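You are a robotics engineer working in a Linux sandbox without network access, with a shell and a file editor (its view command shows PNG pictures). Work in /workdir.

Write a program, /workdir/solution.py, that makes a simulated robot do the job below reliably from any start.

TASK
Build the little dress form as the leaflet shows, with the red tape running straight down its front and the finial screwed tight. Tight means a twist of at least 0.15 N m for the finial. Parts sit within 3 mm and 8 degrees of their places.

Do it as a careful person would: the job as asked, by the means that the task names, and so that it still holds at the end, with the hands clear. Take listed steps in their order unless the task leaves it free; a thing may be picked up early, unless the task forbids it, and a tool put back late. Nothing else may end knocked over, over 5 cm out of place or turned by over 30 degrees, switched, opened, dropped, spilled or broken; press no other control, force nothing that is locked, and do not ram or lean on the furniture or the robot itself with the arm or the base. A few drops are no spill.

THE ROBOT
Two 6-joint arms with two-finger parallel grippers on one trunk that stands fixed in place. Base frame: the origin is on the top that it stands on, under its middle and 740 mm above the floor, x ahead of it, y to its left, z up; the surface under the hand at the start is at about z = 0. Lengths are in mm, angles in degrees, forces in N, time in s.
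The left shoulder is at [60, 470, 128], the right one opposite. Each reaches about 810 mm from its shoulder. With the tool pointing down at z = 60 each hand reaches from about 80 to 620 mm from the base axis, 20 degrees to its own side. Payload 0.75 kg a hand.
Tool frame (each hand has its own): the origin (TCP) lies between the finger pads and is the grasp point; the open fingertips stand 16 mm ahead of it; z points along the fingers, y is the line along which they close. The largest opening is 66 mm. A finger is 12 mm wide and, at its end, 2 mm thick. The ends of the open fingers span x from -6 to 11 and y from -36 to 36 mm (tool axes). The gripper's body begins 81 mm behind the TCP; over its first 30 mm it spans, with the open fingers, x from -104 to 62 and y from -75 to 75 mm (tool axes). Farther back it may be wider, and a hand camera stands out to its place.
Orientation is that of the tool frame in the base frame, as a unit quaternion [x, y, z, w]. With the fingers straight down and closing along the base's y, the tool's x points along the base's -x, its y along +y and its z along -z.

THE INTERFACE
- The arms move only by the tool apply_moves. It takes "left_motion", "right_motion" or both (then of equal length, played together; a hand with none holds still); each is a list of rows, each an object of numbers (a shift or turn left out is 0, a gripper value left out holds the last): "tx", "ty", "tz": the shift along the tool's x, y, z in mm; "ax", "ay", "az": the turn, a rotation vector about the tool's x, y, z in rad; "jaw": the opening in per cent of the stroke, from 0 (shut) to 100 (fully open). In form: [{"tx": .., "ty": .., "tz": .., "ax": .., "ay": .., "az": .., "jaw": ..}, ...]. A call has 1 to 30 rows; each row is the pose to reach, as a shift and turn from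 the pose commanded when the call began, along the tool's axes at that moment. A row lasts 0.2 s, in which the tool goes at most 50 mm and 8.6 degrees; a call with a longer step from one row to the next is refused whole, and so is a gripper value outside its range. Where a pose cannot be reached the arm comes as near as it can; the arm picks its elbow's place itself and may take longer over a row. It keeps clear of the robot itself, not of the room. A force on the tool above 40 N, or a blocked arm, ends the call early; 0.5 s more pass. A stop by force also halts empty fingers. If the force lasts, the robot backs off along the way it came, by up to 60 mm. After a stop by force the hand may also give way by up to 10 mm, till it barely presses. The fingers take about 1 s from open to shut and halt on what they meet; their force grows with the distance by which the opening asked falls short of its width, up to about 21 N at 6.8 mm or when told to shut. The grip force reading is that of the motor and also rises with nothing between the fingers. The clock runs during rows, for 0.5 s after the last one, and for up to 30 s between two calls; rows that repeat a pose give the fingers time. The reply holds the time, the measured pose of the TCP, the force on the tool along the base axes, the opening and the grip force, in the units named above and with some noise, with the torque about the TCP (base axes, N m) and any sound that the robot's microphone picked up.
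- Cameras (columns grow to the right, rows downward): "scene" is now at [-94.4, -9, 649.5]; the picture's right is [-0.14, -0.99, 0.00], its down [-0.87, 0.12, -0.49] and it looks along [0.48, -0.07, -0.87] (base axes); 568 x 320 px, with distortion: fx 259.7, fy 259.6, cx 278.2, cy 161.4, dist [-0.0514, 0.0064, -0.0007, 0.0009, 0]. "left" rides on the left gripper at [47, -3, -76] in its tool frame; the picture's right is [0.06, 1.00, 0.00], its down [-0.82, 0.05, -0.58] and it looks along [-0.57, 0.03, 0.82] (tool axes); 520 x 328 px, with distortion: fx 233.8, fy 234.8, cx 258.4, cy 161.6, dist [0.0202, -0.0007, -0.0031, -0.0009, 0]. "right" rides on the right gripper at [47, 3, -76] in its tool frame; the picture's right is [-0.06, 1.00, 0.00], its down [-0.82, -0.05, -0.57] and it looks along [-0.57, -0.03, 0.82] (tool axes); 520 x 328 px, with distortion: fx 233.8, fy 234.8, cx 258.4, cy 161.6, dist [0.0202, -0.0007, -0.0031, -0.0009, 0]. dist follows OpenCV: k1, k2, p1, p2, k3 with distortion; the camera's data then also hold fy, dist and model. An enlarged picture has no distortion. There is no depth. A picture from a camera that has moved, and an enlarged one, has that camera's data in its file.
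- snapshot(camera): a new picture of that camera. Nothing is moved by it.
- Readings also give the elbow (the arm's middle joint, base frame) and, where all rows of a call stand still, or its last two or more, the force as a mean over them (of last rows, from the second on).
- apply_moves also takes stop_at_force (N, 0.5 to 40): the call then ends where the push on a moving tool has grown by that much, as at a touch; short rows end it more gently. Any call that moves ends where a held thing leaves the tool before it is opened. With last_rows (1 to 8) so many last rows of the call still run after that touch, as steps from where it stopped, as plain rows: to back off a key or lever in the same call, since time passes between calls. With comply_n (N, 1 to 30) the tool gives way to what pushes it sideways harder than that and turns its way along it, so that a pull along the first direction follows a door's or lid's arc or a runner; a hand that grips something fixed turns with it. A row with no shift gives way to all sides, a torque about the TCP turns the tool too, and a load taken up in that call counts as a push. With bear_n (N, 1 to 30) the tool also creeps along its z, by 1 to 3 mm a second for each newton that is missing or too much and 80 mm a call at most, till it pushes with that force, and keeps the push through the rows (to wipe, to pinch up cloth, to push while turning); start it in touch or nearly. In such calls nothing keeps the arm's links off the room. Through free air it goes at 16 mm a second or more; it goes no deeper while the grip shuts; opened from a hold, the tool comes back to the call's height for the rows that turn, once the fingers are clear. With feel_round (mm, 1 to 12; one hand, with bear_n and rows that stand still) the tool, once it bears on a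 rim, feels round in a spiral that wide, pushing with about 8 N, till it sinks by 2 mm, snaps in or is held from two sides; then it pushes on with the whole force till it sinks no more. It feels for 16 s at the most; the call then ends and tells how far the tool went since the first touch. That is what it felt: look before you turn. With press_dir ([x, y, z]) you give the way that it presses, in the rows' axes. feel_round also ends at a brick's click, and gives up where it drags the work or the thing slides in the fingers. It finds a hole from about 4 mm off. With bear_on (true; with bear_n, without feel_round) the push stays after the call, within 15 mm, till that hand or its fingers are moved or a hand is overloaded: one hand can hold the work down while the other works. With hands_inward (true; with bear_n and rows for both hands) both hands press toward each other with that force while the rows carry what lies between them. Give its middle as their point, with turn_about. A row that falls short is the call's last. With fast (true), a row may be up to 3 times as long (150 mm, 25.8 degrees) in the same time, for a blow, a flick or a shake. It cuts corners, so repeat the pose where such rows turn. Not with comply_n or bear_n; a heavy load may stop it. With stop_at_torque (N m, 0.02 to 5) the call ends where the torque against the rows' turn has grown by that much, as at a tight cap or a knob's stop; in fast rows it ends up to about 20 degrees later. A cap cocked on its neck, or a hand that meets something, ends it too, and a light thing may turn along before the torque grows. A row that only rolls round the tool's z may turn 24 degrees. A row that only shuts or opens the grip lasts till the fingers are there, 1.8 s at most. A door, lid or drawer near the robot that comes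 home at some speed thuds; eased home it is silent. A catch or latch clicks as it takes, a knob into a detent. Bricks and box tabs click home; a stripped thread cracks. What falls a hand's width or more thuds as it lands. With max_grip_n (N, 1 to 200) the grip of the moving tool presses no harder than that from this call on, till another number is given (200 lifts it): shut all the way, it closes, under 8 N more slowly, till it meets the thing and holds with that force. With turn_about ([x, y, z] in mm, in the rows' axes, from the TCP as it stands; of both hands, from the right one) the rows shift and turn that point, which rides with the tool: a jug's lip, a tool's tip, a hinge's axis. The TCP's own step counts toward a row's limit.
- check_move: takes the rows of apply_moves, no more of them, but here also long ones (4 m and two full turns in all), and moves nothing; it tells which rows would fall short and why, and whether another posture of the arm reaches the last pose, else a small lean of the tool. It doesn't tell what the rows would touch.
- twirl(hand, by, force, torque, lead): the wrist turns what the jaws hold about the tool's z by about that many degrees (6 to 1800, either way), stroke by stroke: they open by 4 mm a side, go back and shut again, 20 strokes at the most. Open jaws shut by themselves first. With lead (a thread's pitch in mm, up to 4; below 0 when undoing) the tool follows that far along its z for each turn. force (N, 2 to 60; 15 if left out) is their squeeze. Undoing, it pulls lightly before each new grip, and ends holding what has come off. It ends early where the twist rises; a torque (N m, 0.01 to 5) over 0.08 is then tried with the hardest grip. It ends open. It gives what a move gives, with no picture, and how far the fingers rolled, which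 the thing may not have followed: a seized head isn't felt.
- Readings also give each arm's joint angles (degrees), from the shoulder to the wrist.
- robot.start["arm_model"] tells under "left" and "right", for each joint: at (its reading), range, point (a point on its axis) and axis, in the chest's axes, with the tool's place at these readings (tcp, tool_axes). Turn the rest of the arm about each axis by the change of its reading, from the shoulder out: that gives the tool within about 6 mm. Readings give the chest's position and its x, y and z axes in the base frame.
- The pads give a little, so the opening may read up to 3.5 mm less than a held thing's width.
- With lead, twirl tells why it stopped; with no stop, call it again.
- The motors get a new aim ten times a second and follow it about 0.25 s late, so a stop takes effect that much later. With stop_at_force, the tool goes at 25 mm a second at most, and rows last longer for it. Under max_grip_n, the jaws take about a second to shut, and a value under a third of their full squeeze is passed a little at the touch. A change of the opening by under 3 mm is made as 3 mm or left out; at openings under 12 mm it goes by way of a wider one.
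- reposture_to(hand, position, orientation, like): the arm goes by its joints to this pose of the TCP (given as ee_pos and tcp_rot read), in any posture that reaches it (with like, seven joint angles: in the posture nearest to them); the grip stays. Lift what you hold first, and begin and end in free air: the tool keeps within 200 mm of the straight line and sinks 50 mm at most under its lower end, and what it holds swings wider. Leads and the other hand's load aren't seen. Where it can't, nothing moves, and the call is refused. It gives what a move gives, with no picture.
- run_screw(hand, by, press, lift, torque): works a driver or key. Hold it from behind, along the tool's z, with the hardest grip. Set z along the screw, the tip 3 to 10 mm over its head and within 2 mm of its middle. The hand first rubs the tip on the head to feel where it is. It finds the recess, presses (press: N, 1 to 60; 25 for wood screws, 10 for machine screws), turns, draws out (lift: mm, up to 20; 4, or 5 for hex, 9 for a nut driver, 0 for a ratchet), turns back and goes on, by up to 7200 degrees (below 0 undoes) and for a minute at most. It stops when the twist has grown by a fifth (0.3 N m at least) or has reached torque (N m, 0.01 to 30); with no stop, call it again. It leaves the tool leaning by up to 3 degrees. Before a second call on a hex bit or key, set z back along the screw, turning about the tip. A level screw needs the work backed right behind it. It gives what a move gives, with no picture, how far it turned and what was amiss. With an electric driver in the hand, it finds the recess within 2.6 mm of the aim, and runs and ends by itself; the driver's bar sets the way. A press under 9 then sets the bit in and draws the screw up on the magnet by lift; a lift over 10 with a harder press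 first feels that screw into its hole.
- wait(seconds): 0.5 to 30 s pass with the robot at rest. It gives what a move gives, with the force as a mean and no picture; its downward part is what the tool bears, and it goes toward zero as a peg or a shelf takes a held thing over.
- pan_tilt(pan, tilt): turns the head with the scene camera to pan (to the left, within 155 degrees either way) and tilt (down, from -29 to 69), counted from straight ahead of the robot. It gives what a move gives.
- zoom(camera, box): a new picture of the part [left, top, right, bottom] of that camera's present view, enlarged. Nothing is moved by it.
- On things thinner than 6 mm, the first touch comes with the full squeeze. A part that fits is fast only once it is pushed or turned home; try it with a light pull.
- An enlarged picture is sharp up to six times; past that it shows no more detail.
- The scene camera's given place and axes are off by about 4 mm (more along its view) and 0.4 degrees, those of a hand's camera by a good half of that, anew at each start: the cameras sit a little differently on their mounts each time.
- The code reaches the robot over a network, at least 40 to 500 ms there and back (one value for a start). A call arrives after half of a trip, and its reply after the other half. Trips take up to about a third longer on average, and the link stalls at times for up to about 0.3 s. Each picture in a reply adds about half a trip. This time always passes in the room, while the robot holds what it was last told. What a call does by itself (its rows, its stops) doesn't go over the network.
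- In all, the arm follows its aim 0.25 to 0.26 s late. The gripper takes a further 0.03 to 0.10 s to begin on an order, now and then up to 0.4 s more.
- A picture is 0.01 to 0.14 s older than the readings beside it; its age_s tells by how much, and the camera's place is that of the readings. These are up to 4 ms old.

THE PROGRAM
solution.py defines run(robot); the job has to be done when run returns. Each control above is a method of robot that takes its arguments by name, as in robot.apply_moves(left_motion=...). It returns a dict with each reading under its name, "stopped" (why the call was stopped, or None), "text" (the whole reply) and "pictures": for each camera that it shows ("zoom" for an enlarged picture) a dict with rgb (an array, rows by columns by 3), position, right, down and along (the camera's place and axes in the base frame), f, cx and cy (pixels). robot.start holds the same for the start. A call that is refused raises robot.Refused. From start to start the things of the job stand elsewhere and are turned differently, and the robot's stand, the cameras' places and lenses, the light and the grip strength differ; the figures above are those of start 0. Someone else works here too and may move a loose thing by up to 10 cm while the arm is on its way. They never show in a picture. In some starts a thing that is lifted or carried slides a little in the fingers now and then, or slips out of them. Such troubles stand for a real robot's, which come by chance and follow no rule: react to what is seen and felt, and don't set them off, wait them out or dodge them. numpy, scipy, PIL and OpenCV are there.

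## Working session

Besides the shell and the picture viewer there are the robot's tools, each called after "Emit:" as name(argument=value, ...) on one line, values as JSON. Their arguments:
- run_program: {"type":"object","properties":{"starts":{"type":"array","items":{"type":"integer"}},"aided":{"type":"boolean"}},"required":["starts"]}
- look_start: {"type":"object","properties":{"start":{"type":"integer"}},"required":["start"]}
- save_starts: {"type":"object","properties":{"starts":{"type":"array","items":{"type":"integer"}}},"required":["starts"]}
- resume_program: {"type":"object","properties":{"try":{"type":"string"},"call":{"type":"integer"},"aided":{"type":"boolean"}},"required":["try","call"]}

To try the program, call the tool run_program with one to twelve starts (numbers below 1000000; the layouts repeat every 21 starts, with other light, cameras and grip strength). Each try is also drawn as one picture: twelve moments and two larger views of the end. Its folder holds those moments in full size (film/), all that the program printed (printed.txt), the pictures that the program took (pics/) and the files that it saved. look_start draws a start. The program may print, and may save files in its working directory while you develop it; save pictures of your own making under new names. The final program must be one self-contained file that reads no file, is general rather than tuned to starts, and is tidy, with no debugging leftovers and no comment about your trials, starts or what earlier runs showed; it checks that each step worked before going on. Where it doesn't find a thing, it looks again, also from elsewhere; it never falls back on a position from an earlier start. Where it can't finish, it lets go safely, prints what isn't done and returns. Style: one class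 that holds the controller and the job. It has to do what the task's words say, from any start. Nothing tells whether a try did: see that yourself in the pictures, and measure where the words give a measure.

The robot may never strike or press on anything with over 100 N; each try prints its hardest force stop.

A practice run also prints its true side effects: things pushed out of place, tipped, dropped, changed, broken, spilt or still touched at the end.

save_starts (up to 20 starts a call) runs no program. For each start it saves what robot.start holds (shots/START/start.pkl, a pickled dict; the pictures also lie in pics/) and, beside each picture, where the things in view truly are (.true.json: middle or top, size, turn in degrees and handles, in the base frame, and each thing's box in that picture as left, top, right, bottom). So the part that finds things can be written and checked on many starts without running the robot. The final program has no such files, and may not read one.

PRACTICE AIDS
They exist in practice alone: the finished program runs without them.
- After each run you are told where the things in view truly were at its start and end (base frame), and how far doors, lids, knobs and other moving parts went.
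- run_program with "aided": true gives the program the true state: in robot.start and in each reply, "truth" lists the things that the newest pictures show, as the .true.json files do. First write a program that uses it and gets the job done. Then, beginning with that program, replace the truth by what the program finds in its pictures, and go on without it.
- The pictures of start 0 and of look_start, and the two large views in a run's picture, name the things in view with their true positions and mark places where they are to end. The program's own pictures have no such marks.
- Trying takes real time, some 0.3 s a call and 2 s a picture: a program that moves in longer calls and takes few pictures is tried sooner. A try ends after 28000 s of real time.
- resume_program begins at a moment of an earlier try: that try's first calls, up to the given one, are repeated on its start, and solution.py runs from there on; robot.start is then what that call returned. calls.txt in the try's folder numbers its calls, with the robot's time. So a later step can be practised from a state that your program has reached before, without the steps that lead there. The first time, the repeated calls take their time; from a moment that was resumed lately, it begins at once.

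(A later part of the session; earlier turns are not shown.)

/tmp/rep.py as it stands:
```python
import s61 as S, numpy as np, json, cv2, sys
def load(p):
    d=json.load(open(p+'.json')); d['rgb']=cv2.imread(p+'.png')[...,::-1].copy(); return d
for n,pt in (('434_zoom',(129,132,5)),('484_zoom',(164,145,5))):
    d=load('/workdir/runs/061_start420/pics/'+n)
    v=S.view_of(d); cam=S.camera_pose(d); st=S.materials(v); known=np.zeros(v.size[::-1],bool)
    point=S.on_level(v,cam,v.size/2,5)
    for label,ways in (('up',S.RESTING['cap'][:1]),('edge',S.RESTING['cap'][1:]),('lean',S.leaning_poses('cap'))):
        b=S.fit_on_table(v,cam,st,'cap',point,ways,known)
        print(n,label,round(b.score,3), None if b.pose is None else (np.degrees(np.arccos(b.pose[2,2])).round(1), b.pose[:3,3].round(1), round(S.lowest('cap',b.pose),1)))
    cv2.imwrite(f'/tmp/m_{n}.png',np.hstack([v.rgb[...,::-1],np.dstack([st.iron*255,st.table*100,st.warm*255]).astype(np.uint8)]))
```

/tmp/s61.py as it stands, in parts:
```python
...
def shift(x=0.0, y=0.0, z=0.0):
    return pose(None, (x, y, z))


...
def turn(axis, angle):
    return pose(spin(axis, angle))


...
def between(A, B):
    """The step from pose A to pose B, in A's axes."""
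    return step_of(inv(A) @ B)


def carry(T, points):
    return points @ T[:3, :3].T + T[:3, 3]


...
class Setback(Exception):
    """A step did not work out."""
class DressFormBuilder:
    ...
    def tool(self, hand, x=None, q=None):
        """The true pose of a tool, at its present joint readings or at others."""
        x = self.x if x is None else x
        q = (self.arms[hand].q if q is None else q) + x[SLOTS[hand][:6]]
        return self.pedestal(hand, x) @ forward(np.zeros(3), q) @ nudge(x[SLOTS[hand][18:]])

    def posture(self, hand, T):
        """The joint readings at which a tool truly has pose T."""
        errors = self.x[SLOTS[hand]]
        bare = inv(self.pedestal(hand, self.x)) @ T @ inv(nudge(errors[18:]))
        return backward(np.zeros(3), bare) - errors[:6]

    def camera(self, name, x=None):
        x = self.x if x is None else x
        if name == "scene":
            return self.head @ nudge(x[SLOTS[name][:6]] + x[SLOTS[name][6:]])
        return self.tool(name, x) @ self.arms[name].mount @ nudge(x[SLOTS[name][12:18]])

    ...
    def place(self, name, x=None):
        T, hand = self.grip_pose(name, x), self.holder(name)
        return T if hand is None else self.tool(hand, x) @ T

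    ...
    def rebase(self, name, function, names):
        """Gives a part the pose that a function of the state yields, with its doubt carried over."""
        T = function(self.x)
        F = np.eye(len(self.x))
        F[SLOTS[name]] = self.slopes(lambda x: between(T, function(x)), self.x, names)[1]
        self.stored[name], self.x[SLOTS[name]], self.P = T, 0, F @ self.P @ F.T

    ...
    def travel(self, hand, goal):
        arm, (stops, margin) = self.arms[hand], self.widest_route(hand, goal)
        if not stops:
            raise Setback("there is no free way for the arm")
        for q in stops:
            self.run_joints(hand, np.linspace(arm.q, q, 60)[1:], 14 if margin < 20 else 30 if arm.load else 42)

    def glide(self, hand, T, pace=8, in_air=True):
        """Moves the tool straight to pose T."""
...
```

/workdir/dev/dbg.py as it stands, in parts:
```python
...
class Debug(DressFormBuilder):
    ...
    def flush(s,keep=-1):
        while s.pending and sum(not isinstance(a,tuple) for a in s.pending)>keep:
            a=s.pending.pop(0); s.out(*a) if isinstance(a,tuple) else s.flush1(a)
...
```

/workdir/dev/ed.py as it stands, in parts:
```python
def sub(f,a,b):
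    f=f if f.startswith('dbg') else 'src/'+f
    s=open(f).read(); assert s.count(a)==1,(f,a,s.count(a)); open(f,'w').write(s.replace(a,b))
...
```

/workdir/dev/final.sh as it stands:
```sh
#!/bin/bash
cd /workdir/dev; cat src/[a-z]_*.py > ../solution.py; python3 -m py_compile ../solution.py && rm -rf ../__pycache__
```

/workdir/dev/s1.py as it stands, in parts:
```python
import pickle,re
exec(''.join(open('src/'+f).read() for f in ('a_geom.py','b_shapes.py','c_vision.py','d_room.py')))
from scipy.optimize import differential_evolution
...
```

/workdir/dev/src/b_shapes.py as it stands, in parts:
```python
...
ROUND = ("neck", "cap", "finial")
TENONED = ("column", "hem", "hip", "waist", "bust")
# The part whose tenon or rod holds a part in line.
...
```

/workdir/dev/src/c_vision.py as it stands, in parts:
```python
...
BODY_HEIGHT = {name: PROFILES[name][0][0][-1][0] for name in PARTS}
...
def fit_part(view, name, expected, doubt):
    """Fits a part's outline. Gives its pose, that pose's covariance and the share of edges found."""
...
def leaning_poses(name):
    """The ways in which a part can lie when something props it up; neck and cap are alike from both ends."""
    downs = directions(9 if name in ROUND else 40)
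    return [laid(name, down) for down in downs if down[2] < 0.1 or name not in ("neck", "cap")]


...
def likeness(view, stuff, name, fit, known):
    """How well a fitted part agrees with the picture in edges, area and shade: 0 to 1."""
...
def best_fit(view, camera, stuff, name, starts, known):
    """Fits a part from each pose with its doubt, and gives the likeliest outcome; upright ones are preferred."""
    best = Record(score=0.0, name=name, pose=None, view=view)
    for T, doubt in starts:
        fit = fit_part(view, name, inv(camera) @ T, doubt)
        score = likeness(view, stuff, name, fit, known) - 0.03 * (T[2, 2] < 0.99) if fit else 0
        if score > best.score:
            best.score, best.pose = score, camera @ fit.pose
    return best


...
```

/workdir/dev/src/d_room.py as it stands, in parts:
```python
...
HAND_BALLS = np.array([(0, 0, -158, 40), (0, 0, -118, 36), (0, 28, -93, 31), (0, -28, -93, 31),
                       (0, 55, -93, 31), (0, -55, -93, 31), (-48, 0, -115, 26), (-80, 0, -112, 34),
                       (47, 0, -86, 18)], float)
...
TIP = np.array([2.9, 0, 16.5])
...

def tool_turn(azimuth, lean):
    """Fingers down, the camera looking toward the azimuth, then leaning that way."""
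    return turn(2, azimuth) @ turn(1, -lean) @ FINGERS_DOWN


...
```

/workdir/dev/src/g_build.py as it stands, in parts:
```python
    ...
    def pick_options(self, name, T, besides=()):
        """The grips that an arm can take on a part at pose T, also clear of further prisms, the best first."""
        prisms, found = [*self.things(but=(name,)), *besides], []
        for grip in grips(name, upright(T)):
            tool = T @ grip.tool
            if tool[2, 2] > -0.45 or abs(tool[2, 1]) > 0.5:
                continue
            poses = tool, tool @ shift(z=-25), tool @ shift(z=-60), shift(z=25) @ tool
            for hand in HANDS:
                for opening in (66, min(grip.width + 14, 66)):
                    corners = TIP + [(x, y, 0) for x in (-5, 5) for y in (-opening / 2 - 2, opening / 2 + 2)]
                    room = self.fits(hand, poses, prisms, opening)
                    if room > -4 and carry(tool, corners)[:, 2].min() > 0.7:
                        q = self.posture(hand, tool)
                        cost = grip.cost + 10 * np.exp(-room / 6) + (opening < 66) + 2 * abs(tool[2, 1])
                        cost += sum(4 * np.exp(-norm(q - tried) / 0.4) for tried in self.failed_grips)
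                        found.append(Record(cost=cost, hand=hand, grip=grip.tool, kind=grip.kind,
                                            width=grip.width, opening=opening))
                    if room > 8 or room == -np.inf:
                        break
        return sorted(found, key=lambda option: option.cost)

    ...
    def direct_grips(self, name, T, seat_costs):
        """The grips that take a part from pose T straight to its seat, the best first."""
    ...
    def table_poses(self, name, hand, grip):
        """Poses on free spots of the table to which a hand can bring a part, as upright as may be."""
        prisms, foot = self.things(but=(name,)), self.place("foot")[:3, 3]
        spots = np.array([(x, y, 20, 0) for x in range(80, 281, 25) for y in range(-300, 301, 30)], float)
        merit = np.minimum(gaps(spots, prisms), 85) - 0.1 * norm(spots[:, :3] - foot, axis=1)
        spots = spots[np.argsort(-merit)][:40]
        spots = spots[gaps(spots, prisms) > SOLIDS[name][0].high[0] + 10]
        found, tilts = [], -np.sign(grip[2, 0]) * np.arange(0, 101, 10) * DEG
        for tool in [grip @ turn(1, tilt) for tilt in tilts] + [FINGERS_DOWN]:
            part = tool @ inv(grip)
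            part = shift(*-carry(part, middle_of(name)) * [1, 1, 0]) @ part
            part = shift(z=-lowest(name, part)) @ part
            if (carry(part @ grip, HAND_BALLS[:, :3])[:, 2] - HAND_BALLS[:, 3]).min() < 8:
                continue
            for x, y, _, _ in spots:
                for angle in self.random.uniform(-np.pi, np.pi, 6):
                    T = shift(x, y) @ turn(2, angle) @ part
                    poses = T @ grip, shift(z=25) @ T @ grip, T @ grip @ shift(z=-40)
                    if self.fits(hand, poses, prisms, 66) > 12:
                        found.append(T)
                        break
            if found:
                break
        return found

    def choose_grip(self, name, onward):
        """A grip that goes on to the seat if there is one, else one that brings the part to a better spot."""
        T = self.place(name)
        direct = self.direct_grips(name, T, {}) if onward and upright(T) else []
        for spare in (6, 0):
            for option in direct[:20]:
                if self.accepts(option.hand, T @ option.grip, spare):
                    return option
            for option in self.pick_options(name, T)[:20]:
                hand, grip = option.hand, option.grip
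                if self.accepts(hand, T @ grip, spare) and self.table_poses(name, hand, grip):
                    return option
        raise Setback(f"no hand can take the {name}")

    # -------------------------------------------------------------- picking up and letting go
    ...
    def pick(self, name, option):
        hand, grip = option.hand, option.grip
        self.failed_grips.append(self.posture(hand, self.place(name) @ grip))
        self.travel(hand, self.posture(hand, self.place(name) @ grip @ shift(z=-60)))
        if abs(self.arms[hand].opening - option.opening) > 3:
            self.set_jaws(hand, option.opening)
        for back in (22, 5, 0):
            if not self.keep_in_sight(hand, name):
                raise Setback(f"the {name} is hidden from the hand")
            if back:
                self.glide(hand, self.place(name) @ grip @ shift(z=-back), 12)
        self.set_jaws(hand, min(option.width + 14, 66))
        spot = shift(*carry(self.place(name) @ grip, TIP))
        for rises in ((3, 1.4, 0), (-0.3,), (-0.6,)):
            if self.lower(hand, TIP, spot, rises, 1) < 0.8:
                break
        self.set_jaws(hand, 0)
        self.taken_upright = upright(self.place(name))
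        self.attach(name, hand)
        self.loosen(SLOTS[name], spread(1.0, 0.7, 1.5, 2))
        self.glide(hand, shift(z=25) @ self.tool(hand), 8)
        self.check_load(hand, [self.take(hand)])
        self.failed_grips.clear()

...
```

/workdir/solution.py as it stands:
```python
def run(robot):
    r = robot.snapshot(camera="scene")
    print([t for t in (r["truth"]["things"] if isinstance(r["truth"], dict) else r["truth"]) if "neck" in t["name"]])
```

View /workdir/pics/t.png

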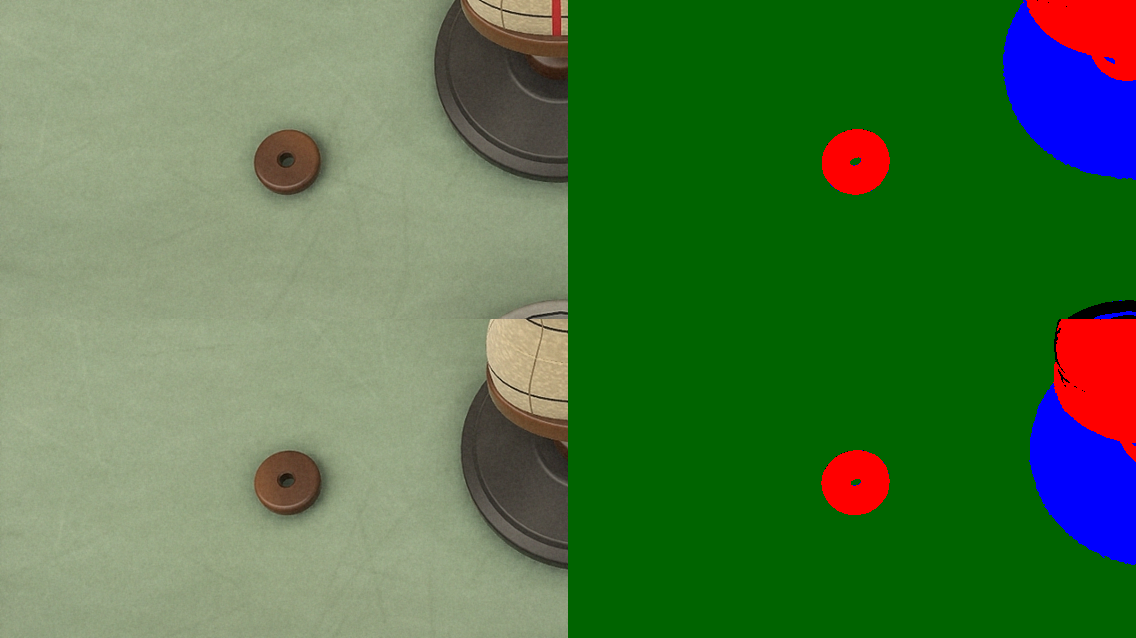

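```bash
cd /workdir/dev; ls -t *.py *.sh | head -50 | tr '\n' ' '; echo; cat ed.py; cat dbg.py; cat e10.py; cat mk.sh; grep -l "put_down\|knock\|topple" e*.py
```

```text
final_061.py h6.py h5.py h4.py h3.py h2.py h1.py st.py e24.py p14.py mem.py crop0.py drops.sh p13.py ed.py dbg.py p11.py p12.py e23.py e22.py p10.py p9.py p4.py near.sh p8.py p7.py e21.py p6.py p5.py crop.py e20.py p3.py e19.py p2.py p1.py final.sh dbg_old3.py e18.py m13.py sh2.py start_prof.py sh1.py e17.py e16.py e15.py m12.py m11.py e14.py last.sh e13.py 
def sub(f,a,b):
    f=f if f.startswith('dbg') else 'src/'+f
    s=open(f).read(); assert s.count(a)==1,(f,a,s.count(a)); open(f,'w').write(s.replace(a,b))
def cut(f,a,b,new):
    p='src/'+f; s=open(p).read(); i=s.index(a); j=s.index(b,i) if b else len(s); open(p,'w').write(s[:i]+new+s[j:])


import pickle, time, signal, traceback
np.set_printoptions(precision=2, suppress=True, linewidth=200, legacy='1.25')
TRUE_NAME={'foot':'iron foot','column':'turned column','hem':'hem plate','hip':'hip section','waist':'waist section','bust':'bust section','shoulder':'shoulder section','neck':'neck piece','cap':'neck cap','finial':'finial'}
OY={'hip':-1.75,'bust':2.8,'shoulder':1.0,'waist':-0.3}
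FULL_HEIGHT={name: max(o.high[2] for o in SOLIDS[name]) for name in PARTS}
def deg6(s): return np.r_[s[:3],s[3:]/DEG].round(1)
LAST=Record(fit=None,scores=[]); plain_fit=fit_part; plain_like=likeness
def fit_part(view,name,*a):
    f=plain_fit(view,name,*a)
    if f and getattr(view,'measuring',0):
        LAST.fit=Record(name=name,pose=f.pose,share=f.share,count=f.count,surprise=np.inf,at=f.edges.at,solids=[(o,T) for o,_,T in view.solids],balls=view.balls); view.fits.append(LAST.fit)
    return f
def likeness(view,stuff,name,fit,known):
    r=plain_like(view,stuff,name,fit,known); LAST.scores.append((r,name,(view.cam0@fit.pose)[2,2] if hasattr(view,'cam0') else 0)); return r
class Debug(DressFormBuilder):
    def __init__(s,robot,state=None):
        s.moves=[]; s.states={}; s.pending=[]; s.truth={}; s.views=[]; s.logf=open('log.txt','w'); s.t0=time.time()
        class Tap:
            def __getattr__(_,k):
                a=getattr(robot,k)
                if not callable(a) or isinstance(a,type): return a
                def f(**kw):
                    try: r=a(**kw)
                    except robot.Refused as e: s.ncall+=1; s.say('REFUSED',k,str(e)[:150],[f.name for f in traceback.extract_stack()[-6:-1]]); raise
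                    for t in r.get('truth') or []: s.truth[t['name']]=t
                    s.ncall+=1; s.text=r.get('text')
                    if r.get('heard'): s.say('SOUND',r['heard'])
                    if r.get('stopped') and 'torque' not in r['stopped'] or k=='apply_moves' and 'short' in r['text']: s.say('STOP',r['stopped'] or [l for l in r['text'].split('\n') if 'short' in l])
                    return r
                return f
        s.ncall=0
        for t in robot.start.get('truth') or []: s.truth[t['name']]=t
        def made(e,*a): Exception.__init__(e,*a); s.say('SETBACK',*a,[f.name for f in traceback.extract_stack()[-5:-1]])
        Setback.__init__=made
        if state: s.__dict__.update(state); s.robot=Tap()
        else: super().__init__(Tap())
    def save(s):
        s.states[s.ncall]=pickle.dumps({k:v for k,v in s.__dict__.items() if not callable(v) and k not in ('robot','moves','states','pending','views','logf','t0','lenses','reply')}|{'reply':{k:v for k,v in s.reply.items() if k!='pictures'},'lenses':{c:dict(l,rgb=np.zeros(l['rgb'].shape[:2]+(0,))) for c,l in s.lenses.items()}})
    def send(s,hand,commands,jaw=None,**o):
        a=s.arms[hand]; m=Record(call=s.ncall+1,hand=hand,c0=a.command.copy(),q0=a.q.copy(),rows=np.array(commands),jaw=jaw,load=a.load,who=[f.name for f in traceback.extract_stack()[-5:-1]])
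        try: return super().send(hand,commands,jaw,**o)
        finally: m.q=a.q.copy(); m.opening=a.opening; m.force=s.reply[hand+'_force']; m.moment=s.reply[hand+'_moment']; s.moves.append(m)
    def measure(s,view,name):
        view.measuring=getattr(view,'measuring',0)+1
        try: return super().measure(view,name)
        finally: view.measuring-=1
    def learn(s,m,names,noise,limit=np.inf):
        r=super().learn(m,names,noise,limit)
        if limit<99: LAST.fit.surprise=r
        return r
    def track(s,view,name,doubt):
        A=s.grip_pose(name); n=len(view.fits); r=super().track(view,name,doubt)
        if len(view.fits)>n+1 and view.fits[n].surprise>=30: s.say('TRACK',name,view.camera,r,deg6(between(A,s.grip_pose(name))) if r else '','v%d'%view.n)
        return r
    def read_tape(s,view,name):
        a=s.tape.get(name); h=heading(s.place(name)); super().read_tape(view,name)
        if s.tape.get(name)!=a: s.say('tape',name,s.tape[name],'FLIP'*int(abs(wrap(heading(s.place(name))-h))>1))
    def say(s,*a): s.pending+=[('[%d]'%s.ncall,)+a]
    def out(s,*a): print(*a,file=s.logf,flush=True)
    def take(s,camera,box=None):
        v=super().take(camera,box); v.fits=[]; v.n=len(s.views); v.call=s.ncall; v.tag=getattr(s,'tag','')
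        v.cam0=s.camera(camera); v.q={h:s.arms[h].q.copy() for h in HANDS}
        s.views.append(v); s.pending.append(v); s.flush(11); return v
    def flush(s,keep=-1):
        while s.pending and sum(not isinstance(a,tuple) for a in s.pending)>keep:
            a=s.pending.pop(0); s.out(*a) if isinstance(a,tuple) else s.flush1(a)
    def flush1(s,v):
        im=cv2.resize(v.rgb[:,:,::-1],None,fx=2,fy=2,interpolation=cv2.INTER_CUBIC)
        for f in v.fits:
            for p in f.at: cv2.circle(im,tuple(int(x) for x in (p+.5)*32-8),16,(255,0,255) if f.surprise<30 else (0,0,255),-1,cv2.LINE_AA,4)
        cv2.putText(im,'%d %s %s'%(v.n,v.camera,v.tag),(5,20),0,0.7,(0,255,255),2)
        cv2.imwrite('v%03d.jpg'%v.n,im,[cv2.IMWRITE_JPEG_QUALITY,80])
        s.out('   [%d] v'%v.call,v.n,v.camera,v.tag,' '.join('%s:%.2f/%d/%.0f'%(f.name,f.share,f.count,f.surprise) for f in v.fits))
        v.jpg=cv2.imencode('.jpg',v.rgb,[cv2.IMWRITE_JPEG_QUALITY,95,cv2.IMWRITE_JPEG_SAMPLING_FACTOR,cv2.IMWRITE_JPEG_SAMPLING_FACTOR_444])[1]
        del v.image,v.edge_maps,v.solids,v.rgb
    def dump(s):
        s.say('time',round(time.time()-s.t0)); s.flush(); pickle.dump(s.views,open('views.pkl','wb')); s.save(); pickle.dump(s.states,open('states.pkl','wb')); pickle.dump(s.moves,open('moves.pkl','wb'))
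    def told(s,name):
        t=s.truth.get(TRUE_NAME[name],{}); return t.get('centre'),t.get('yaw'),t.get('tilt')
    def est(s,name):
        T=s.place(name); return np.r_[(T@shift(0,-OY.get(name,0),FULL_HEIGHT[name]/2))[:3,3],heading(T)/DEG,np.arccos(min(1,T[2,2]))/DEG].round(1)
    def scores(s):
        r=' '.join('%s:%.2f/%.1f'%(n,c,z) for c,n,z in sorted(LAST.scores,reverse=True)[:4]); LAST.scores.clear(); return r
    def identify(s,camera,point):
        n=len(s.views); super().identify(camera,point)
        if len(s.views)>n: s.say('identify v%d'%n,point[:2].round(),s.scores())
    def seek_on_stack(s,camera):
        n=len(s.views); super().seek_on_stack(camera)
        if len(s.views)>n: s.say('seek v%d'%n,s.scores())
    def adopt(s,view,name,T):
        super().adopt(view,name,T); s.say('adopt',name,s.est(name) if name in s.stored else None,s.told(name))
    def step(s):
        s.save(); return super().step()
    def advance(s):
        s.tag=PARTS[len(s.stack)]; s.save(); return super().advance()
    def pick(s,name,o):
        s.say('grip',name,o.hand,round(o.cost,1),o.opening,round(np.degrees(np.arccos(-o.grip[2,2]))),'q',(s.posture(o.hand,s.place(name)@o.grip)/DEG).round())
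        super().pick(name,o); s.say('held',deg6(between(inv(o.grip),s.grip_pose(name))),s.arms[o.hand].opening)
    def accepts(s,h,T,spare):
        r=super().accepts(h,T,spare)
        if not r: s.say('CHECK',spare,s.text.split('(',1)[-1][:60])
        return r
    def put_down(s,h,onward):
        n=s.arms[h].load; s.say('PUT',n,onward); super().put_down(h,onward); s.say('put',n in s.stored and s.est(n),s.told(n))
    def dip(s,name,hand,attempt):
        r=super().dip(name,hand,attempt); s.say('dip',name,attempt,r,deg6(s.off_seat(name)),s.reply[hand+'_force']); return r
    def confirm_seated(s,name,hand):
        try: super().confirm_seated(name,hand)
        finally: name in s.stored and s.say('set',name in s.stack,deg6(s.off_seat(name)),s.est(name),s.told(name))
    def calibrate(s,h):
        s.tag='cal'; return super().calibrate(h)
    def tell(s):
        return (' '.join('%s'%(s.told(n)[1],) for n in PARTS[:7]),s.told('shoulder')[0],s.told('finial')) if s.truth else ''
    def pinch(s,p,az):
        super().pinch(p,az); s.felt=[]; s.say('pinch',s.arms[p.hand].opening,s.reply[p.hand+'_grasp_force'],s.top,s.tell())
    def watch_top(s,*a,**k):
        super().watch_top(*a,**k); s.top=np.r_[(s.seat('finial')-s.place('foot'))[:2,3],s.off_seat('finial')[2],s.twist_of('shoulder')/DEG].round(1)
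    def run_down(s,p):
        super().run_down(p)
        if s.snug: s.say('snug',round((s.azimuth(p)-p.middle)/DEG),s.off_seat('finial')[2].round(1))
    def twist_felt(s,h):
        r=super().twist_felt(h); s.felt.append(r); return r
    def wrench(s,p):
        s.save(); super().wrench(p); s.say('wrench',np.array(s.felt),s.arms[p.hand].opening)
    def straighten(s,p):
        super().straighten(p); s.say('straight',s.top,s.tell())
    def stroke_plan(s):
        p=super().stroke_plan(); s.say('plan',p.hand,round(p.lean/DEG),round(p.middle/DEG),round(p.span/DEG)); return p
    def tighten(s):
        s.tag='screw'; s.save(); return super().tighten()
    def recover(s,**a):
        s.tag='recover'; s.save(); return super().recover(**a)
    def build(s):
        super().build()
        s.say('END',s.faults(),np.array(s.torques),len(s.stack)==10 and np.array([s.twist_of(n)/DEG for n in PARTS[1:7]]+[s.off_seat('finial')[2]]).round(1),s.tell())
STATE=None; LIMIT=7000
def too_long(*a): raise TimeoutError('real time limit')
def run(robot):
    signal.signal(signal.SIGALRM,too_long); signal.alarm(LIMIT)
    s=Debug(robot,STATE and pickle.loads(STATE))
    try: work(s)
    except Exception:
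        s.say(traceback.format_exc()); print(traceback.format_exc()[-200:])
    finally: signal.alarm(0); s.dump()
def work(s):
    s.build()
#!/bin/bash
cd /workdir/dev; cat src/[a-y]_*.py "$@" > ../solution.py; python3 -m py_compile ../solution.py && rm -rf ../__pycache__
e20.py
```

```bash
cd /workdir/dev; python - <<'E'
from ed import *
sub('c_vision.py','''    """Fits a part from each pose with its doubt, and gives the likeliest outcome; upright ones are preferred."""
    best = Record(score=0.0, name=name, pose=None, view=view)
    for T, doubt in starts:
        fit = fit_part(view, name, inv(camera) @ T, doubt)
        score = likeness(view, stuff, name, fit, known) - 0.03 * (T[2, 2] < 0.99) if fit else 0
        if score > best.score:
''','''    """Fits a part from each pose with its doubt, and gives the likeliest outcome.

    Upright poses are preferred. A fit that tips far from where it began is mistrusted, as a flat
    part has the same outline when it is tipped to the other side of the line of sight.
    """
    best = Record(score=0.0, name=name, pose=None, view=view)
    for T, doubt in starts:
        fit = fit_part(view, name, inv(camera) @ T, doubt)
        if fit is None:
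            continue
        tipped = norm((camera @ fit.pose - T)[2, :3])
        score = likeness(view, stuff, name, fit, known) - 0.03 * (T[2, 2] < 0.99) - 0.4 * max(tipped - 20 * DEG, 0)
        if score > best.score:
''')
sub('c_vision.py','''    """The ways in which a part can lie when something props it up; neck and cap are alike from both ends."""''','''    """The ways in which a part can lie when something props it up."""''')
sub('c_vision.py','''name not in ("neck", "cap")]''','''name not in REVERSIBLE]''')
sub('b_shapes.py','''TENONED = (''','''REVERSIBLE = ("neck", "cap")
TENONED = (''')
sub('d_room.py','''def tool_turn(''','''def hand_height(tool):
    """The gap between the table and the gripper's body or camera."""
    return (carry(tool, HAND_BALLS[:, :3])[:, 2] - HAND_BALLS[:, 3]).min()


def tool_turn(''')
sub('g_build.py','''            if tool[2, 2] > -0.45 or abs(tool[2, 1]) > 0.5:''','''            if tool[2, 2] > -0.45 or abs(tool[2, 1]) > 0.5 or hand_height(tool) < 8:''')
sub('g_build.py','''            if (carry(part @ grip, HAND_BALLS[:, :3])[:, 2] - HAND_BALLS[:, 3]).min() < 8:''','''            if hand_height(part @ grip) < 8:''')
sub('g_build.py','''        T = self.place(name)
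        direct = self.direct_grips(name, T, {})''','''        if name in REVERSIBLE and self.place(name)[2, 2] < 0:
            self.rebase(name, lambda x: self.place(name, x) @ shift(z=BODY_HEIGHT[name]) @ turn(0, np.pi), (name,))
        T = self.place(name)
        direct = self.direct_grips(name, T, {})''')
sub('g_build.py','''        hand, grip = option.hand, option.grip
        self.failed_grips.append(self.posture(hand, self.place(name) @ grip))
        self.travel(hand, self.posture(hand, self.place(name) @ grip @ shift(z=-60)))
''','''        hand, grip = option.hand, option.grip
        planned = self.place(name) @ grip
        self.failed_grips.append(self.posture(hand, planned))
        self.travel(hand, self.posture(hand, planned @ shift(z=-60)))
''')
sub('g_build.py','''            if back:
                self.glide(hand, self.place(name) @ grip @ shift(z=-back), 12)
''','''            tool = self.place(name) @ grip
            if norm(between(planned, tool)[3:]) > 15 * DEG or hand_height(tool) < 3:
                raise Setback(f"the {name} lies otherwise than it seemed")
            if back:
                self.glide(hand, tool @ shift(z=-back), 12)
''')
sub('g_build.py','''        spot = shift(*carry(self.place(name) @ grip, TIP))
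        for rises''','''        spot = shift(*carry(tool, TIP))
        for rises''')
sub('dbg.py','s.flush(11)','s.flush(10)')
E
for f in e19 e20 e21 e22 e23 e24; do echo "## $f"; cat $f.py; done; cat drops.sh show.sh near.sh
```

```text
## e19
def work(s):
    s.clear_view(); h='left'; arm=s.arms[h]; robot=s.robot; out=[]
    S=pickle.loads(OLD); s.x=S['x']; s.stored=S['stored']; s.furniture=S['furniture'][:3]
    T=s.place('cap'); name='cap'
    s.travel(h,s.posture(h,shift(140,280,150)@tool_turn(290*DEG,-20*DEG)))
    for opening in (66,46):
      s.set_jaws(h,opening)
      for az in (255,270,285,300,315,330):
        row=[]
        for lean in range(-50,11,10):
            tool=shift(*T[:3,3])@shift(z=GRIP_HEIGHT[name] + 4.7 * abs(np.sin(lean * DEG)))@ tool_turn(az * DEG, lean * DEG) @ shift(*-TIP)
            run=[s.posture(h,P) for P in (tool@shift(z=-60),tool@shift(z=-25),tool@shift(z=-10),tool)]
            r=robot.check_move(left_motion=s.rows(h,[q-droop(q) for q in run]))['text']; out.append((opening,az,lean,run,r))
    pickle.dump(out,open('chk.pkl','wb'))
## e20
def work(s):
    s.clear_view(); s.find_front(); s.survey()
    for h in HANDS: s.calibrate(h)
    rng=np.random.default_rng(int(abs(s.robot.start['left_ee_pos'][0])*10))
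    for name in rng.permutation(PARTS[1:])[:6]:
        name=str(name); s.tag='drop '+name; s.say('=====',name)
        try:
            s.survey(); s.pick(name,s.choose_grip(name,False)); h=s.holder(name); grip=inv(s.grip_pose(name))
            for T in s.table_poses(name,h,grip)*5:
                T=shift(z=rng.uniform(25,50))@T@nudge([0,0,0,*(rng.uniform(35,60)*DEG*spin(2,rng.uniform(0,7))[0])])@grip; q=s.posture(h,T)
                if within_limits(q,4*DEG) and s.room(h,q,s.things(),load=s.load_of(h))>5: break
            s.travel(h,q); s.let_go(h); s.set_jaws(h,66); s.forget(name); s.recover(keep_load=False)
        except Setback: s.recover(keep_load=False); continue
        s.say('dropped',s.told(name))
        for k in range(5):
            try:
                s.save(); s.survey()
                if upright(s.place(name)): s.say('UP',name,k,s.told(name)); break
                s.pick(name,s.choose_grip(name,False)); s.put_down(s.holder(name),False)
            except Setback as e:
                s.recover(keep_load=False)
                if 'no hand' in str(e): break
                if 'not found' in str(e): return
## e21
def work(s):
    s.clear_view(); h='left'; arm=s.arms[h]; robot=s.robot; out=[]; rng=np.random.default_rng(0)
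    s.travel(h,s.posture(h,shift(200,250,200)@tool_turn(-55*DEG,0)))
    for opening in (66,26):
      s.set_jaws(h,opening); n=0
      while n<350:
        c=np.array([60,470,0]) if n<270 else np.zeros(3)
        a=rng.uniform(-2.5,0.3) if c[0] else rng.uniform(-0.8,2.0); z=rng.choice([2,5,17,40,50])
        R=tool_turn(rng.uniform(-np.pi,np.pi),rng.uniform(-35,35)*DEG)@shift(*-TIP)
        run=np.array([s.posture(h,shift(*c+(d*np.cos(a),d*np.sin(a),z))@R) for d in (np.arange(250,105,-6) if c[0] else np.arange(200,55,-6))])
        ok=np.argmin([within_limits(q,2*DEG) for q in run]+[False]); run=run[:ok]
        if ok<10 or np.ptp(run[:,5])>2 or s.room(h,run,s.furniture,table=100).min()>12: continue
        lead=list(np.linspace(arm.q,run[0],6)[1:-1])
        r=robot.check_move(left_motion=s.rows(h,lead+list(run)))['text']; out.append((opening,bool(c[0]),run,r)); n+=1
    pickle.dump(out,open('chk.pkl','wb'))
## e22
def work(s):
    s.build()
    if s.faults(): return
    p=s.stroke_plan(); s.straddle(p); A=p.middle+np.arange(-24,31,3)*DEG; s.pinch(p,A[0]); out=[]
    for a,b in zip(A,A[1:]):
        s.circle(p,a,b); f=s.twist_felt(p.hand)-2*WRIST_FRICTION/s.tool(p.hand)[2,2]; s.close_up(s.middle('bust'),200)
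        out.append('%.2f/%d/%d'%(f,s.told('shoulder')[1],(s.told('finial')[1]-s.told('shoulder')[1])%360))
    s.say('UNDO',*out); s.let_go(p.hand); s.recover(keep_load=False)
## e23
class Done(Exception): pass
def work(s):
    rng=np.random.default_rng(int(abs(s.robot.start['left_ee_pos'][0])*10)); dropped=s.__dict__.setdefault('dropped',set()); plain=s.set_on; survey=s.survey; lost=[0]
    def set_on(name,hand,angle):
        if name in dropped: return plain(name,hand,angle)
        dropped.add(name)
        for k in range(50):
            r=rng.choice([3,8,14,22,32,50]); T=shift(*r*spin(2,rng.uniform(0,7))[0])@s.over_seat(name,angle+rng.normal(0,5+r)*DEG,ENTRY[name]+rng.uniform(12,30)); q=s.posture(hand,T)
            if within_limits(q,3*DEG) and s.room(hand,q,s.things(),load=s.load_of(hand))>5: break
        s.travel(hand,q); s.set_jaws(hand,66); s.robot.wait(seconds=2); s.take('scene'); s.arms[hand].width=999
        s.say('===== DROP',name,r,s.told(name)); raise Setback('test drop')
    def look(**k):
        try: survey(**k); lost[0]=0
        except Setback:
            lost[0]+=1
            if lost[0]>1: raise Done
            raise
    def tighten(): raise Done
    s.set_on,s.tighten,s.survey=set_on,tighten,look
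    try: s.build()
    except Done: s.say('DONE',s.stack); print('done',len(s.stack))
## e24
def work(s):
    global AMPLE
    AMPLE=0.3
    for lean in (25,15):
        p=s.stroke_plan(); p.lean=lean*DEG; s.straddle(p)
        for k in range(5):
            s.snug=True; s.wrench(p); s.let_go(p.hand); s.close_up(s.middle('bust'),200)
            s.say('LEAN',lean,(s.told('finial')[1]-s.told('shoulder')[1])%360)
        s.withdraw(p.hand)
    s.recover(keep_load=False)
#!/usr/bin/env python3
"""drops.sh RUN: one line per drop"""
import sys,re,glob
for d in sorted(glob.glob('/workdir/runs/%s_start*'%sys.argv[1])):
    print('=',d.split('_')[-1],end=''); on=0; last=''
    for l in open(d+'/log.txt'):
        m=re.match(r'\[(\d+)\] (.*)',l)
        if 'Error' in l: print(l)
        if not m: continue
        c,t=m.groups(); t=re.sub(r'\.0\b','',t); o=''
        if 'DROP' in t: on=1; o='\n%s %s:'%(c,re.sub(r'[\[\](),]','',t[11:]))
        elif t.startswith('STOP'): on=1; o='\n%s SLIP:'%c if 'left the' in t else ' STOP(%s %s)'%(c,t[20:70])
        elif not on or 'test drop' in t or 'did not get through' in t: continue
        elif t.startswith('adopt'):
            n=[float(x) for x in re.findall(r'-?\d+\.?\d*',t)]
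            bad=len(n)<10 or max(abs(n[i]-n[i+5]) for i in range(3))>13 or min(abs(n[4]-n[9]),abs(180-n[4]-n[9]) if t.split()[1] in('neck','cap') else 99)>10
            o=' BAD(%s %s %s)'%(c,t.split()[1],' '.join('%d'%x for x in n)) if bad else ' a%d'%n[4]
        elif t.startswith('PUT'): o=' put'
        elif t.startswith('grip'): o=' g%d'%float(t.split()[3])
        elif t.startswith('dip') and 'False' in t: o=' d'
        elif t.startswith('set True'): o=' SET'
        elif t.startswith(('SETBACK','REFUSED')): o=' <%s>'%t[8:].split(" ['")[0][:50]
        elif t.startswith('DONE'): o=' DONE'
        if o and (o!=last or o==' d'): print(o.replace('<','<%s '%c),end='')
        last=o or last
    print()
#!/bin/bash
# condensed log of a run
grep -v '^   \[' /workdir/runs/$1/log.txt | cut -c1-${2:-200}
#!/bin/bash
# near misses of a batch
for d in /workdir/runs/$1_start*; do echo "= ${d##*_}: $(grep -c 'dip .* False' $d/log.txt) failed dips [$(grep 'dip .* [3-9] True' $d/log.txt | cut -d' ' -f3,4 | tr '\n' ' ')] $(grep -c CHECK $d/log.txt) checks $(grep -o 'END.*\] \[' $d/log.txt | cut -c1-50)"; grep -E 'SETBACK|STOP|SOUND|REFUSED|PUT|Error' $d/log.txt | sed "s/ \['.*//" | cut -c1-110 | head -${2:-5}; done
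```

```bash
cd /workdir/dev; ./final.sh; cp ../solution.py /tmp/s61.py; cd /tmp; python rep.py; cd /workdir/dev; awk 'length>120{print FNR": "length}' ../solution.py; sed -e "s/for name in rng.permutation(PARTS\[1:\])\[:6\]:/for name in [*rng.permutation(PARTS[1:7])[:4],*ROUND]:/" e20.py > e25.py; ./mk.sh dbg.py e25.py
```

```text
434_zoom up 0.826 (np.float64(0.0), array([131.9, 133.5,  -0.2]), np.float64(-0.2))
434_zoom edge 0.703 (np.float64(130.9), array([127. , 129.6,  13.8]), np.float64(-3.5))
434_zoom lean 0.841 (np.float64(14.6), array([131.2, 133.6,   4. ]), np.float64(0.5))
484_zoom up 0.857 (np.float64(0.0), array([166.9, 147.5,  -0.8]), np.float64(-0.8))
484_zoom edge 0.724 (np.float64(125.1), array([158.4, 142.1,  19.2]), np.float64(1.6))
484_zoom lean 0.842 (np.float64(7.6), array([164.8, 147. ,   4.2]), np.float64(2.4))
```

Emit:
run_program(starts=[420,422,424,426,428,440], aided=true)

```text
start 420: the program ran to its end; ended at 489 s after 338 calls; force stops 0; side effects: none; picture: runs/065_start420/film.png
truly, at the start (base frame, mm): turned column middle [98.0, 118.0, 32.0], turned 6.0 degrees; hem plate middle [25.0, -260.0, 14.0], turned 99.0 degrees; hip section middle [240.0, 124.0, 30.0], turned 7.0 degrees; waist section middle [247.0, -175.0, 26.0], turned 16.0 degrees; bust section middle [216.0, 306.0, 25.0], turned -85.0 degrees; shoulder section middle [116.0, -304.0, 33.0], turned -76.0 degrees; neck piece middle [21.0, -84.0, 9.0], turned -30.0 degrees; neck cap middle [41.0, 171.0, 5.0], turned 60.0 degrees; finial middle [103.0, 314.0, 15.0], turned 65.0 degrees; leaflet middle [483.0, 284.0, 133.0], turned -93.0 degrees
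truly, at the end (base frame, mm): turned column middle [169.0, 113.0, 32.0], turned 6.0 degrees; hem plate middle [25.0, -260.0, 14.0], turned 99.0 degrees; hip section middle [274.0, 180.0, 30.0], turned -61.0 degrees; waist section middle [179.0, -155.0, 26.0], turned -77.0 degrees; bust section middle [216.0, 306.0, 25.0], turned -85.0 degrees; shoulder section middle [298.0, -126.0, 33.0], turned 51.0 degrees; neck piece middle [86.0, -119.0, 9.0], turned 153.0 degrees; neck cap middle [148.0, 203.0, 5.0], turned 89.0 degrees; finial middle [75.0, 91.0, 15.0], turned -40.0 degrees; leaflet middle [483.0, 284.0, 133.0], turned -93.0 degrees

start 422: the program ran to its end; ended at 665 s after 389 calls; force stops 0; side effects: none; picture: runs/065_start422/film.png
truly, at the start (base frame, mm): turned column middle [131.0, 84.0, 32.0], turned -172.0 degrees; hem plate middle [193.0, -192.0, 14.0], turned 122.0 degrees; hip section middle [168.0, 299.0, 30.0], turned 58.0 degrees; waist section middle [362.0, -61.0, 26.0], turned 127.0 degrees; bust section middle [10.0, 237.0, 25.0], turned 158.0 degrees; shoulder section middle [15.0, -328.0, 33.0], turned 36.0 degrees; neck piece middle [349.0, -156.0, 9.0], turned 115.0 degrees; neck cap middle [213.0, 61.0, 5.0], turned 27.0 degrees; finial middle [283.0, 254.0, 15.0], turned 39.0 degrees; iron foot middle [180.0, -50.0, 17.0], turned -90.0 degrees; leaflet middle [473.0, 241.0, 133.0], turned -91.0 degrees
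truly, at the end (base frame, mm): turned column middle [95.0, -179.0, 32.0], turned -101.0 degrees; hem plate middle [262.0, -188.0, 14.0], turned -108.0 degrees; hip section middle [284.0, 156.0, 30.0], turned -25.0 degrees; waist section middle [362.0, -61.0, 26.0], turned 127.0 degrees; bust section middle [10.0, 237.0, 25.0], turned 158.0 degrees; shoulder section middle [95.0, 124.0, 33.0], turned -151.0 degrees; neck piece middle [195.0, -301.0, 9.0], turned -173.0 degrees; neck cap middle [94.0, -265.0, 5.0], turned 120.0 degrees; finial middle [160.0, 248.0, 15.0], turned -31.0 degrees; leaflet middle [473.0, 241.0, 133.0], turned -91.0 degrees

start 424: the program ran to its end; ended at 632 s after 425 calls; force stops 0; side effects: none; picture: runs/065_start424/film.png
truly, at the start (base frame, mm): turned column middle [258.0, 301.0, 32.0], turned -77.0 degrees; hem plate middle [167.0, -104.0, 14.0], turned 122.0 degrees; hip section middle [90.0, 301.0, 30.0], turned 106.0 degrees; waist section middle [114.0, -255.0, 26.0], turned -54.0 degrees; bust section middle [262.0, 385.0, 25.0], turned 61.0 degrees; shoulder section middle [366.0, -175.0, 33.0], turned 71.0 degrees; neck piece middle [69.0, -150.0, 9.0], turned -117.0 degrees; neck cap middle [171.0, 189.0, 5.0], turned -90.0 degrees; finial middle [14.0, 315.0, 15.0], turned -52.0 degrees; leaflet middle [468.0, 217.0, 133.0], turned -102.0 degrees
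truly, at the end (base frame, mm): turned column middle [185.0, 337.0, 32.0], turned -83.0 degrees; hem plate middle [230.0, -88.0, 14.0], turned -116.0 degrees; hip section middle [270.0, 171.0, 30.0], turned -30.0 degrees; waist section middle [114.0, -255.0, 26.0], turned -54.0 degrees; bust section middle [262.0, 385.0, 25.0], turned 61.0 degrees; shoulder section middle [84.0, 240.0, 33.0], turned 47.0 degrees; neck piece middle [109.0, -118.0, 9.0], turned 51.0 degrees; neck cap middle [68.0, 159.0, 5.0], turned 166.0 degrees; finial middle [149.0, -169.0, 15.0], turned 12.0 degrees; leaflet middle [468.0, 217.0, 133.0], turned -102.0 degrees

start 426: the program ran to its end; ended at 748 s after 520 calls; force stops 0; side effects: none; picture: runs/065_start426/film.png
truly, at the start (base frame, mm): turned column middle [216.0, 154.0, 32.0], turned -31.0 degrees; hem plate middle [155.0, -291.0, 14.0], turned 20.0 degrees; hip section middle [16.0, 128.0, 30.0], turned -165.0 degrees; waist section middle [197.0, -104.0, 26.0], turned 168.0 degrees; bust section middle [164.0, 247.0, 25.0], turned -137.0 degrees; shoulder section middle [28.0, -135.0, 33.0], turned 139.0 degrees; neck piece middle [32.0, -281.0, 9.0], turned -79.0 degrees; neck cap middle [244.0, 473.0, 5.0], turned 110.0 degrees; finial middle [53.0, 248.0, 15.0], turned -106.0 degrees; leaflet middle [435.0, 204.0, 133.0], turned -90.0 degrees
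truly, at the end (base frame, mm):

start 428: the program ran to its end; ended at 628 s after 377 calls; force stops 0; side effects: none; picture: runs/065_start428/film.png
truly, at the start (base frame, mm): turned column middle [156.0, 282.0, 32.0], turned 134.0 degrees; hem plate middle [39.0, -305.0, 14.0], turned -56.0 degrees; hip section middle [333.0, 61.0, 30.0], turned 169.0 degrees; waist section middle [142.0, -201.0, 26.0], turned 124.0 degrees; bust section middle [273.0, 188.0, 25.0], turned -99.0 degrees; shoulder section middle [342.0, -396.0, 33.0], turned 112.0 degrees; neck piece middle [307.0, -145.0, 9.0], turned -41.0 degrees; neck cap middle [3.0, 249.0, 5.0], turned 60.0 degrees; finial middle [175.0, 119.0, 15.0], turned -148.0 degrees; leaflet middle [509.0, 116.0, 133.0], turned -88.0 degrees; iron foot middle [180.0, -50.0, 17.0], turned -90.0 degrees
truly, at the end (base frame, mm): turned column middle [156.0, 282.0, 32.0], turned 134.0 degrees; hem plate middle [39.0, -305.0, 14.0], turned -56.0 degrees; hip section middle [282.0, 52.0, 30.0], turned -9.0 degrees; waist section middle [132.0, -180.0, 26.0], turned 112.0 degrees; bust section middle [351.0, 136.0, 25.0], turned -95.0 degrees; shoulder section middle [254.0, -247.0, 33.0], turned -119.0 degrees; neck piece middle [280.0, -114.0, 9.0], turned 9.0 degrees; neck cap middle [84.0, 177.0, 5.0], turned -135.0 degrees; finial middle [133.0, 93.0, 15.0], turned -12.0 degrees

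start 440: the program ran to its end; ended at 638 s after 434 calls; force stops 0; side effects: none; picture: runs/065_start440/film.png
truly, at the start (base frame, mm): turned column middle [207.0, 377.0, 32.0], turned 46.0 degrees; hem plate middle [175.0, -317.0, 14.0], turned 177.0 degrees; hip section middle [304.0, 269.0, 30.0], turned 61.0 degrees; waist section middle [90.0, -108.0, 26.0], turned -85.0 degrees; bust section middle [41.0, 163.0, 25.0], turned -9.0 degrees; shoulder section middle [367.0, -13.0, 33.0], turned 96.0 degrees; neck piece middle [255.0, -57.0, 9.0], turned -106.0 degrees; neck cap middle [369.0, 88.0, 5.0], turned 156.0 degrees; finial middle [131.0, 302.0, 15.0], turned 3.0 degrees; leaflet middle [510.0, 286.0, 133.0], turned -88.0 degrees
truly, at the end (base frame, mm): turned column middle [186.0, -176.0, 32.0], turned 68.0 degrees; hem plate middle [286.0, -150.0, 14.0], turned 73.0 degrees; hip section middle [304.0, 269.0, 30.0], turned 61.0 degrees; waist section middle [90.0, -108.0, 26.0], turned -85.0 degrees; bust section middle [128.0, 182.0, 25.0], turned -135.0 degrees; shoulder section middle [309.0, 22.0, 33.0], turned 100.0 degrees; neck piece middle [189.0, -86.0, 9.0], turned 35.0 degrees; neck cap middle [259.0, 152.0, 5.0], turned 145.0 degrees; finial middle [81.0, 270.0, 15.0], turned -139.0 degrees; leaflet middle [510.0, 286.0, 133.0], turned -88.0 degrees
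```

```bash
cd /workdir; for d in runs/065_start*; do echo "= ${d##*_}"; grep -E "=====|dropped|\] UP|SETBACK|STOP|REFUSED|Error|adopt" $d/log.txt | awk '/=====/{on=1} on' | sed -E "s/ \['.*//; s/\.0\b//g; s/ +/ /g; s/dropped \(\[[^]]*\], [-0-9]*, /t/; s/UP ([a-z]+) ([0-9]) .*, ([0-9]+)\)/UP\2 t\3/; s/adopt ([a-z]+) \[.* ([0-9.]+) *\] \(.*, ([0-9]+)\)/a:\1:\2|\3/; s/^\[([0-9]+)\] (=====|SETBACK|STOP)/\2@\1/; s/^\[[0-9]+\] //" | cut -c1-70 | tr '\n' ' ' | sed 's/=====/\n /g'; echo; done
```

```text
= start420

 @58 column SETBACK@64 the column is not where it was 
 @75 waist a:column:0.|0 t0) a:waist:0.1|0 UP0 t0 
 @119 shoulder t0) a:shoulder:0.1|0 UP0 t0 
 @155 hip t0) a:hip:0.3|0 UP0 t0 
 @192 neck t0) a:neck:0.1|0 UP0 t0 
 @229 cap t0) a:cap:0.|0 UP0 t0 
 @266 finial t130) a:finial:129.7|130 a:finial:0.|0 UP1 t0 
= start422

 @58 hem t0) a:hem:0.1|0 UP0 t0 
 @94 hip t0) a:hip:0.|0 UP0 t0 
 @131 column t91) a:column:91.5|91 a:column:0.|0 UP1 t0 
 @205 shoulder t0) a:shoulder:0.|0 UP0 t0 
 @243 neck t0) a:neck:0.|0 UP0 t0 
 @280 cap t0) a:cap:0.|0 UP0 t0 
 @319 finial t130) a:finial:131.3|130 a:finial:0.|0 UP1 t0 
= start424

 @58 hem t0) a:hem:0.|0 UP0 t0 
 @95 column SETBACK@98 the column is not where it was 
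 @109 hip a:column:0.1|0 t0) a:hip:0.1|0 UP0 t0 
 @152 shoulder t110) a:shoulder:109.3|110 a:shoulder:0.1|0 UP1 t0 
 @223 neck t90) a:neck:89.8|90 a:neck:0.|0 UP1 t0 
 @294 cap t0) a:cap:0.|0 UP0 t0 
 @332 finial t180) a:finial:92.|90 a:finial:0.|0 UP1 t0 
= start426

 @55 bust t78) a:bust:78.7|78 a:bust:0.|0 UP1 t0 
 @126 column t91) a:column:91.9|91 a:column:0.1|0 UP1 t0 
 @201 shoulder t0) a:shoulder:0.2|0 UP0 t0 
 @237 hip t0) a:hip:0.1|0 UP0 t0 
 @273 neck t90) a:neck:91.8|90 a:neck:0.|178 UP1 t178 
 @342 cap t0) a:cap:0.|0 UP0 t0 
 @379 finial t0) a:finial:127.8|0 a:finial:129.2|0 a:finial:59.6|0 a:finial:0.|0 UP3 t0 
= start428

 @61 shoulder t0) a:shoulder:0.1|0 UP0 t0 
 @97 hip t0) a:hip:0.1|0 UP0 t0 
 @135 bust SETBACK@140 the bust is not where it was 
 @151 waist a:bust:0.|0 t0) a:waist:0.|0 UP0 t0 
 @196 neck t0) a:neck:0.|0 UP0 t0 
 @232 cap t0) a:cap:0.|0 UP0 t0 
 @268 finial t130) a:finial:131.3|130 a:finial:91.7|90 a:finial:0.|0 UP2 t0 
= start440

 @54 bust t0) a:bust:0.1|0 UP0 t0 
 @91 shoulder SETBACK@94 the shoulder is not where it was 
 @104 column a:shoulder:0.1|0 t91) a:column:91.|91 a:column:0.|0 UP1 t0 
 @182 hem t0) a:hem:0.|0 UP0 t0 
 @218 neck t0) a:neck:0.1|0 UP0 t0 
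 @256 cap t90) a:cap:90.1|90 a:cap:0.|0 UP1 t0 
 @328 finial t90) a:finial:93.2|90 STOP@378 stopped in row 9 (left hand): the held thing left the tool; t SETBACK@378 the left arm did not get through: stopped in row 9 (left h a:finial:91.5|90 a:finial:0.|0 UP2 t0 
```

```bash
cd /workdir; awk '/===== neck/{on=1} on' runs/065_start426/log.txt | grep -E "identify|adopt|grip|SETB|dropped|put " | cut -c1-190
```

```text
[274] grip neck right 0.5 66 0 q [ 98. -15. 151.   1.  44. 126.]
[304] dropped ([257.0, -213.0, 13.0], 143.0, 90)
[309] adopt neck [ 253.7 -214.3   13.   145.    91.8] ([257.0, -213.0, 13.0], 143.0, 90)
[309] identify v134 [ 252. -212.] neck:0.91/-0.0 neck:0.91/-0.0 neck:0.90/-0.0 neck:0.89/0.0
[310] grip neck right 4.6 66 40 q [ 49.  39.  86.   5. 104. 167.]
[337] put False ([260.0, -206.0, 9.0], 147.0, 178)
[342] adopt neck [ 256.1 -207.3    9.    -0.2    0. ] ([260.0, -206.0, 9.0], 147.0, 178)
[342] identify v143 [ 254. -205.] neck:0.83/1.0 neck:0.77/-0.2 neck:0.76/-0.3 neck:0.75/-0.3
[343] grip cap left 0.7 66 0 q [  0. -17. 153.   1.  42.  15.]
[374] dropped ([244.0, 473.0, 5.0], 110.0, 0)
[379] adopt cap [277.  -65.1   4.5   0.    0. ] ([244.0, 473.0, 5.0], 110.0, 0)
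[379] identify v160 [270. -63.] cap:0.89/1.0 cap:0.83/-0.4 cap:0.82/-0.4 cap:0.82/-0.4
[380] grip finial left 0.4 66 0 q [-95.  -8. 143.   1.  42.  10.]
[410] dropped ([53.0, 248.0, 15.0], -106.0, 0)
[415] identify v177 [-54.  53.] 
[416] adopt finial [317.6 299.8  12.3 -65.7 127.8] ([53.0, 248.0, 15.0], -106.0, 0)
[416] identify v178 [317. 298.] finial:0.73/-0.6 finial:0.73/0.8 finial:0.73/-0.6 finial:0.73/-0.6
[417] grip finial left 9.7 66 80 q [ -58.   -1.  155.  104.   34. -143.]
[447] put False ([53.0, 248.0, 15.0], -106.0, 0)
[452] adopt finial [259.4 274.9  12.5  -5.9 129.2] ([53.0, 248.0, 15.0], -106.0, 0)
[452] identify v187 [260. 275.] finial:0.79/-0.6 finial:0.79/-0.6 finial:0.79/-0.6 finial:0.74/-0.6
[453] grip finial left 9.4 66 100 q [ -65.    7.  130.   33.   57. -138.]
[481] put False ([53.0, 248.0, 15.0], -106.0, 0)
[486] adopt finial [254.4 300.2  16.2 -21.1  59.6] ([53.0, 248.0, 15.0], -106.0, 0)
[486] identify v196 [254. 302.] finial:0.87/0.5 finial:0.86/0.5 finial:0.85/0.5 finial:0.82/0.4
[487] grip finial left 2.6 66 30 q [ -56.   11.  124.   20.   67. -142.]
[515] put False ([53.0, 248.0, 15.0], -106.0, 0)
[520] adopt finial [258.9 297.   14.5  -0.1   0. ] ([53.0, 248.0, 15.0], -106.0, 0)
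[520] identify v205 [257. 296.] finial:0.83/1.0 finial:0.76/0.1 finial:0.73/0.1 finial:0.70/0.1
```

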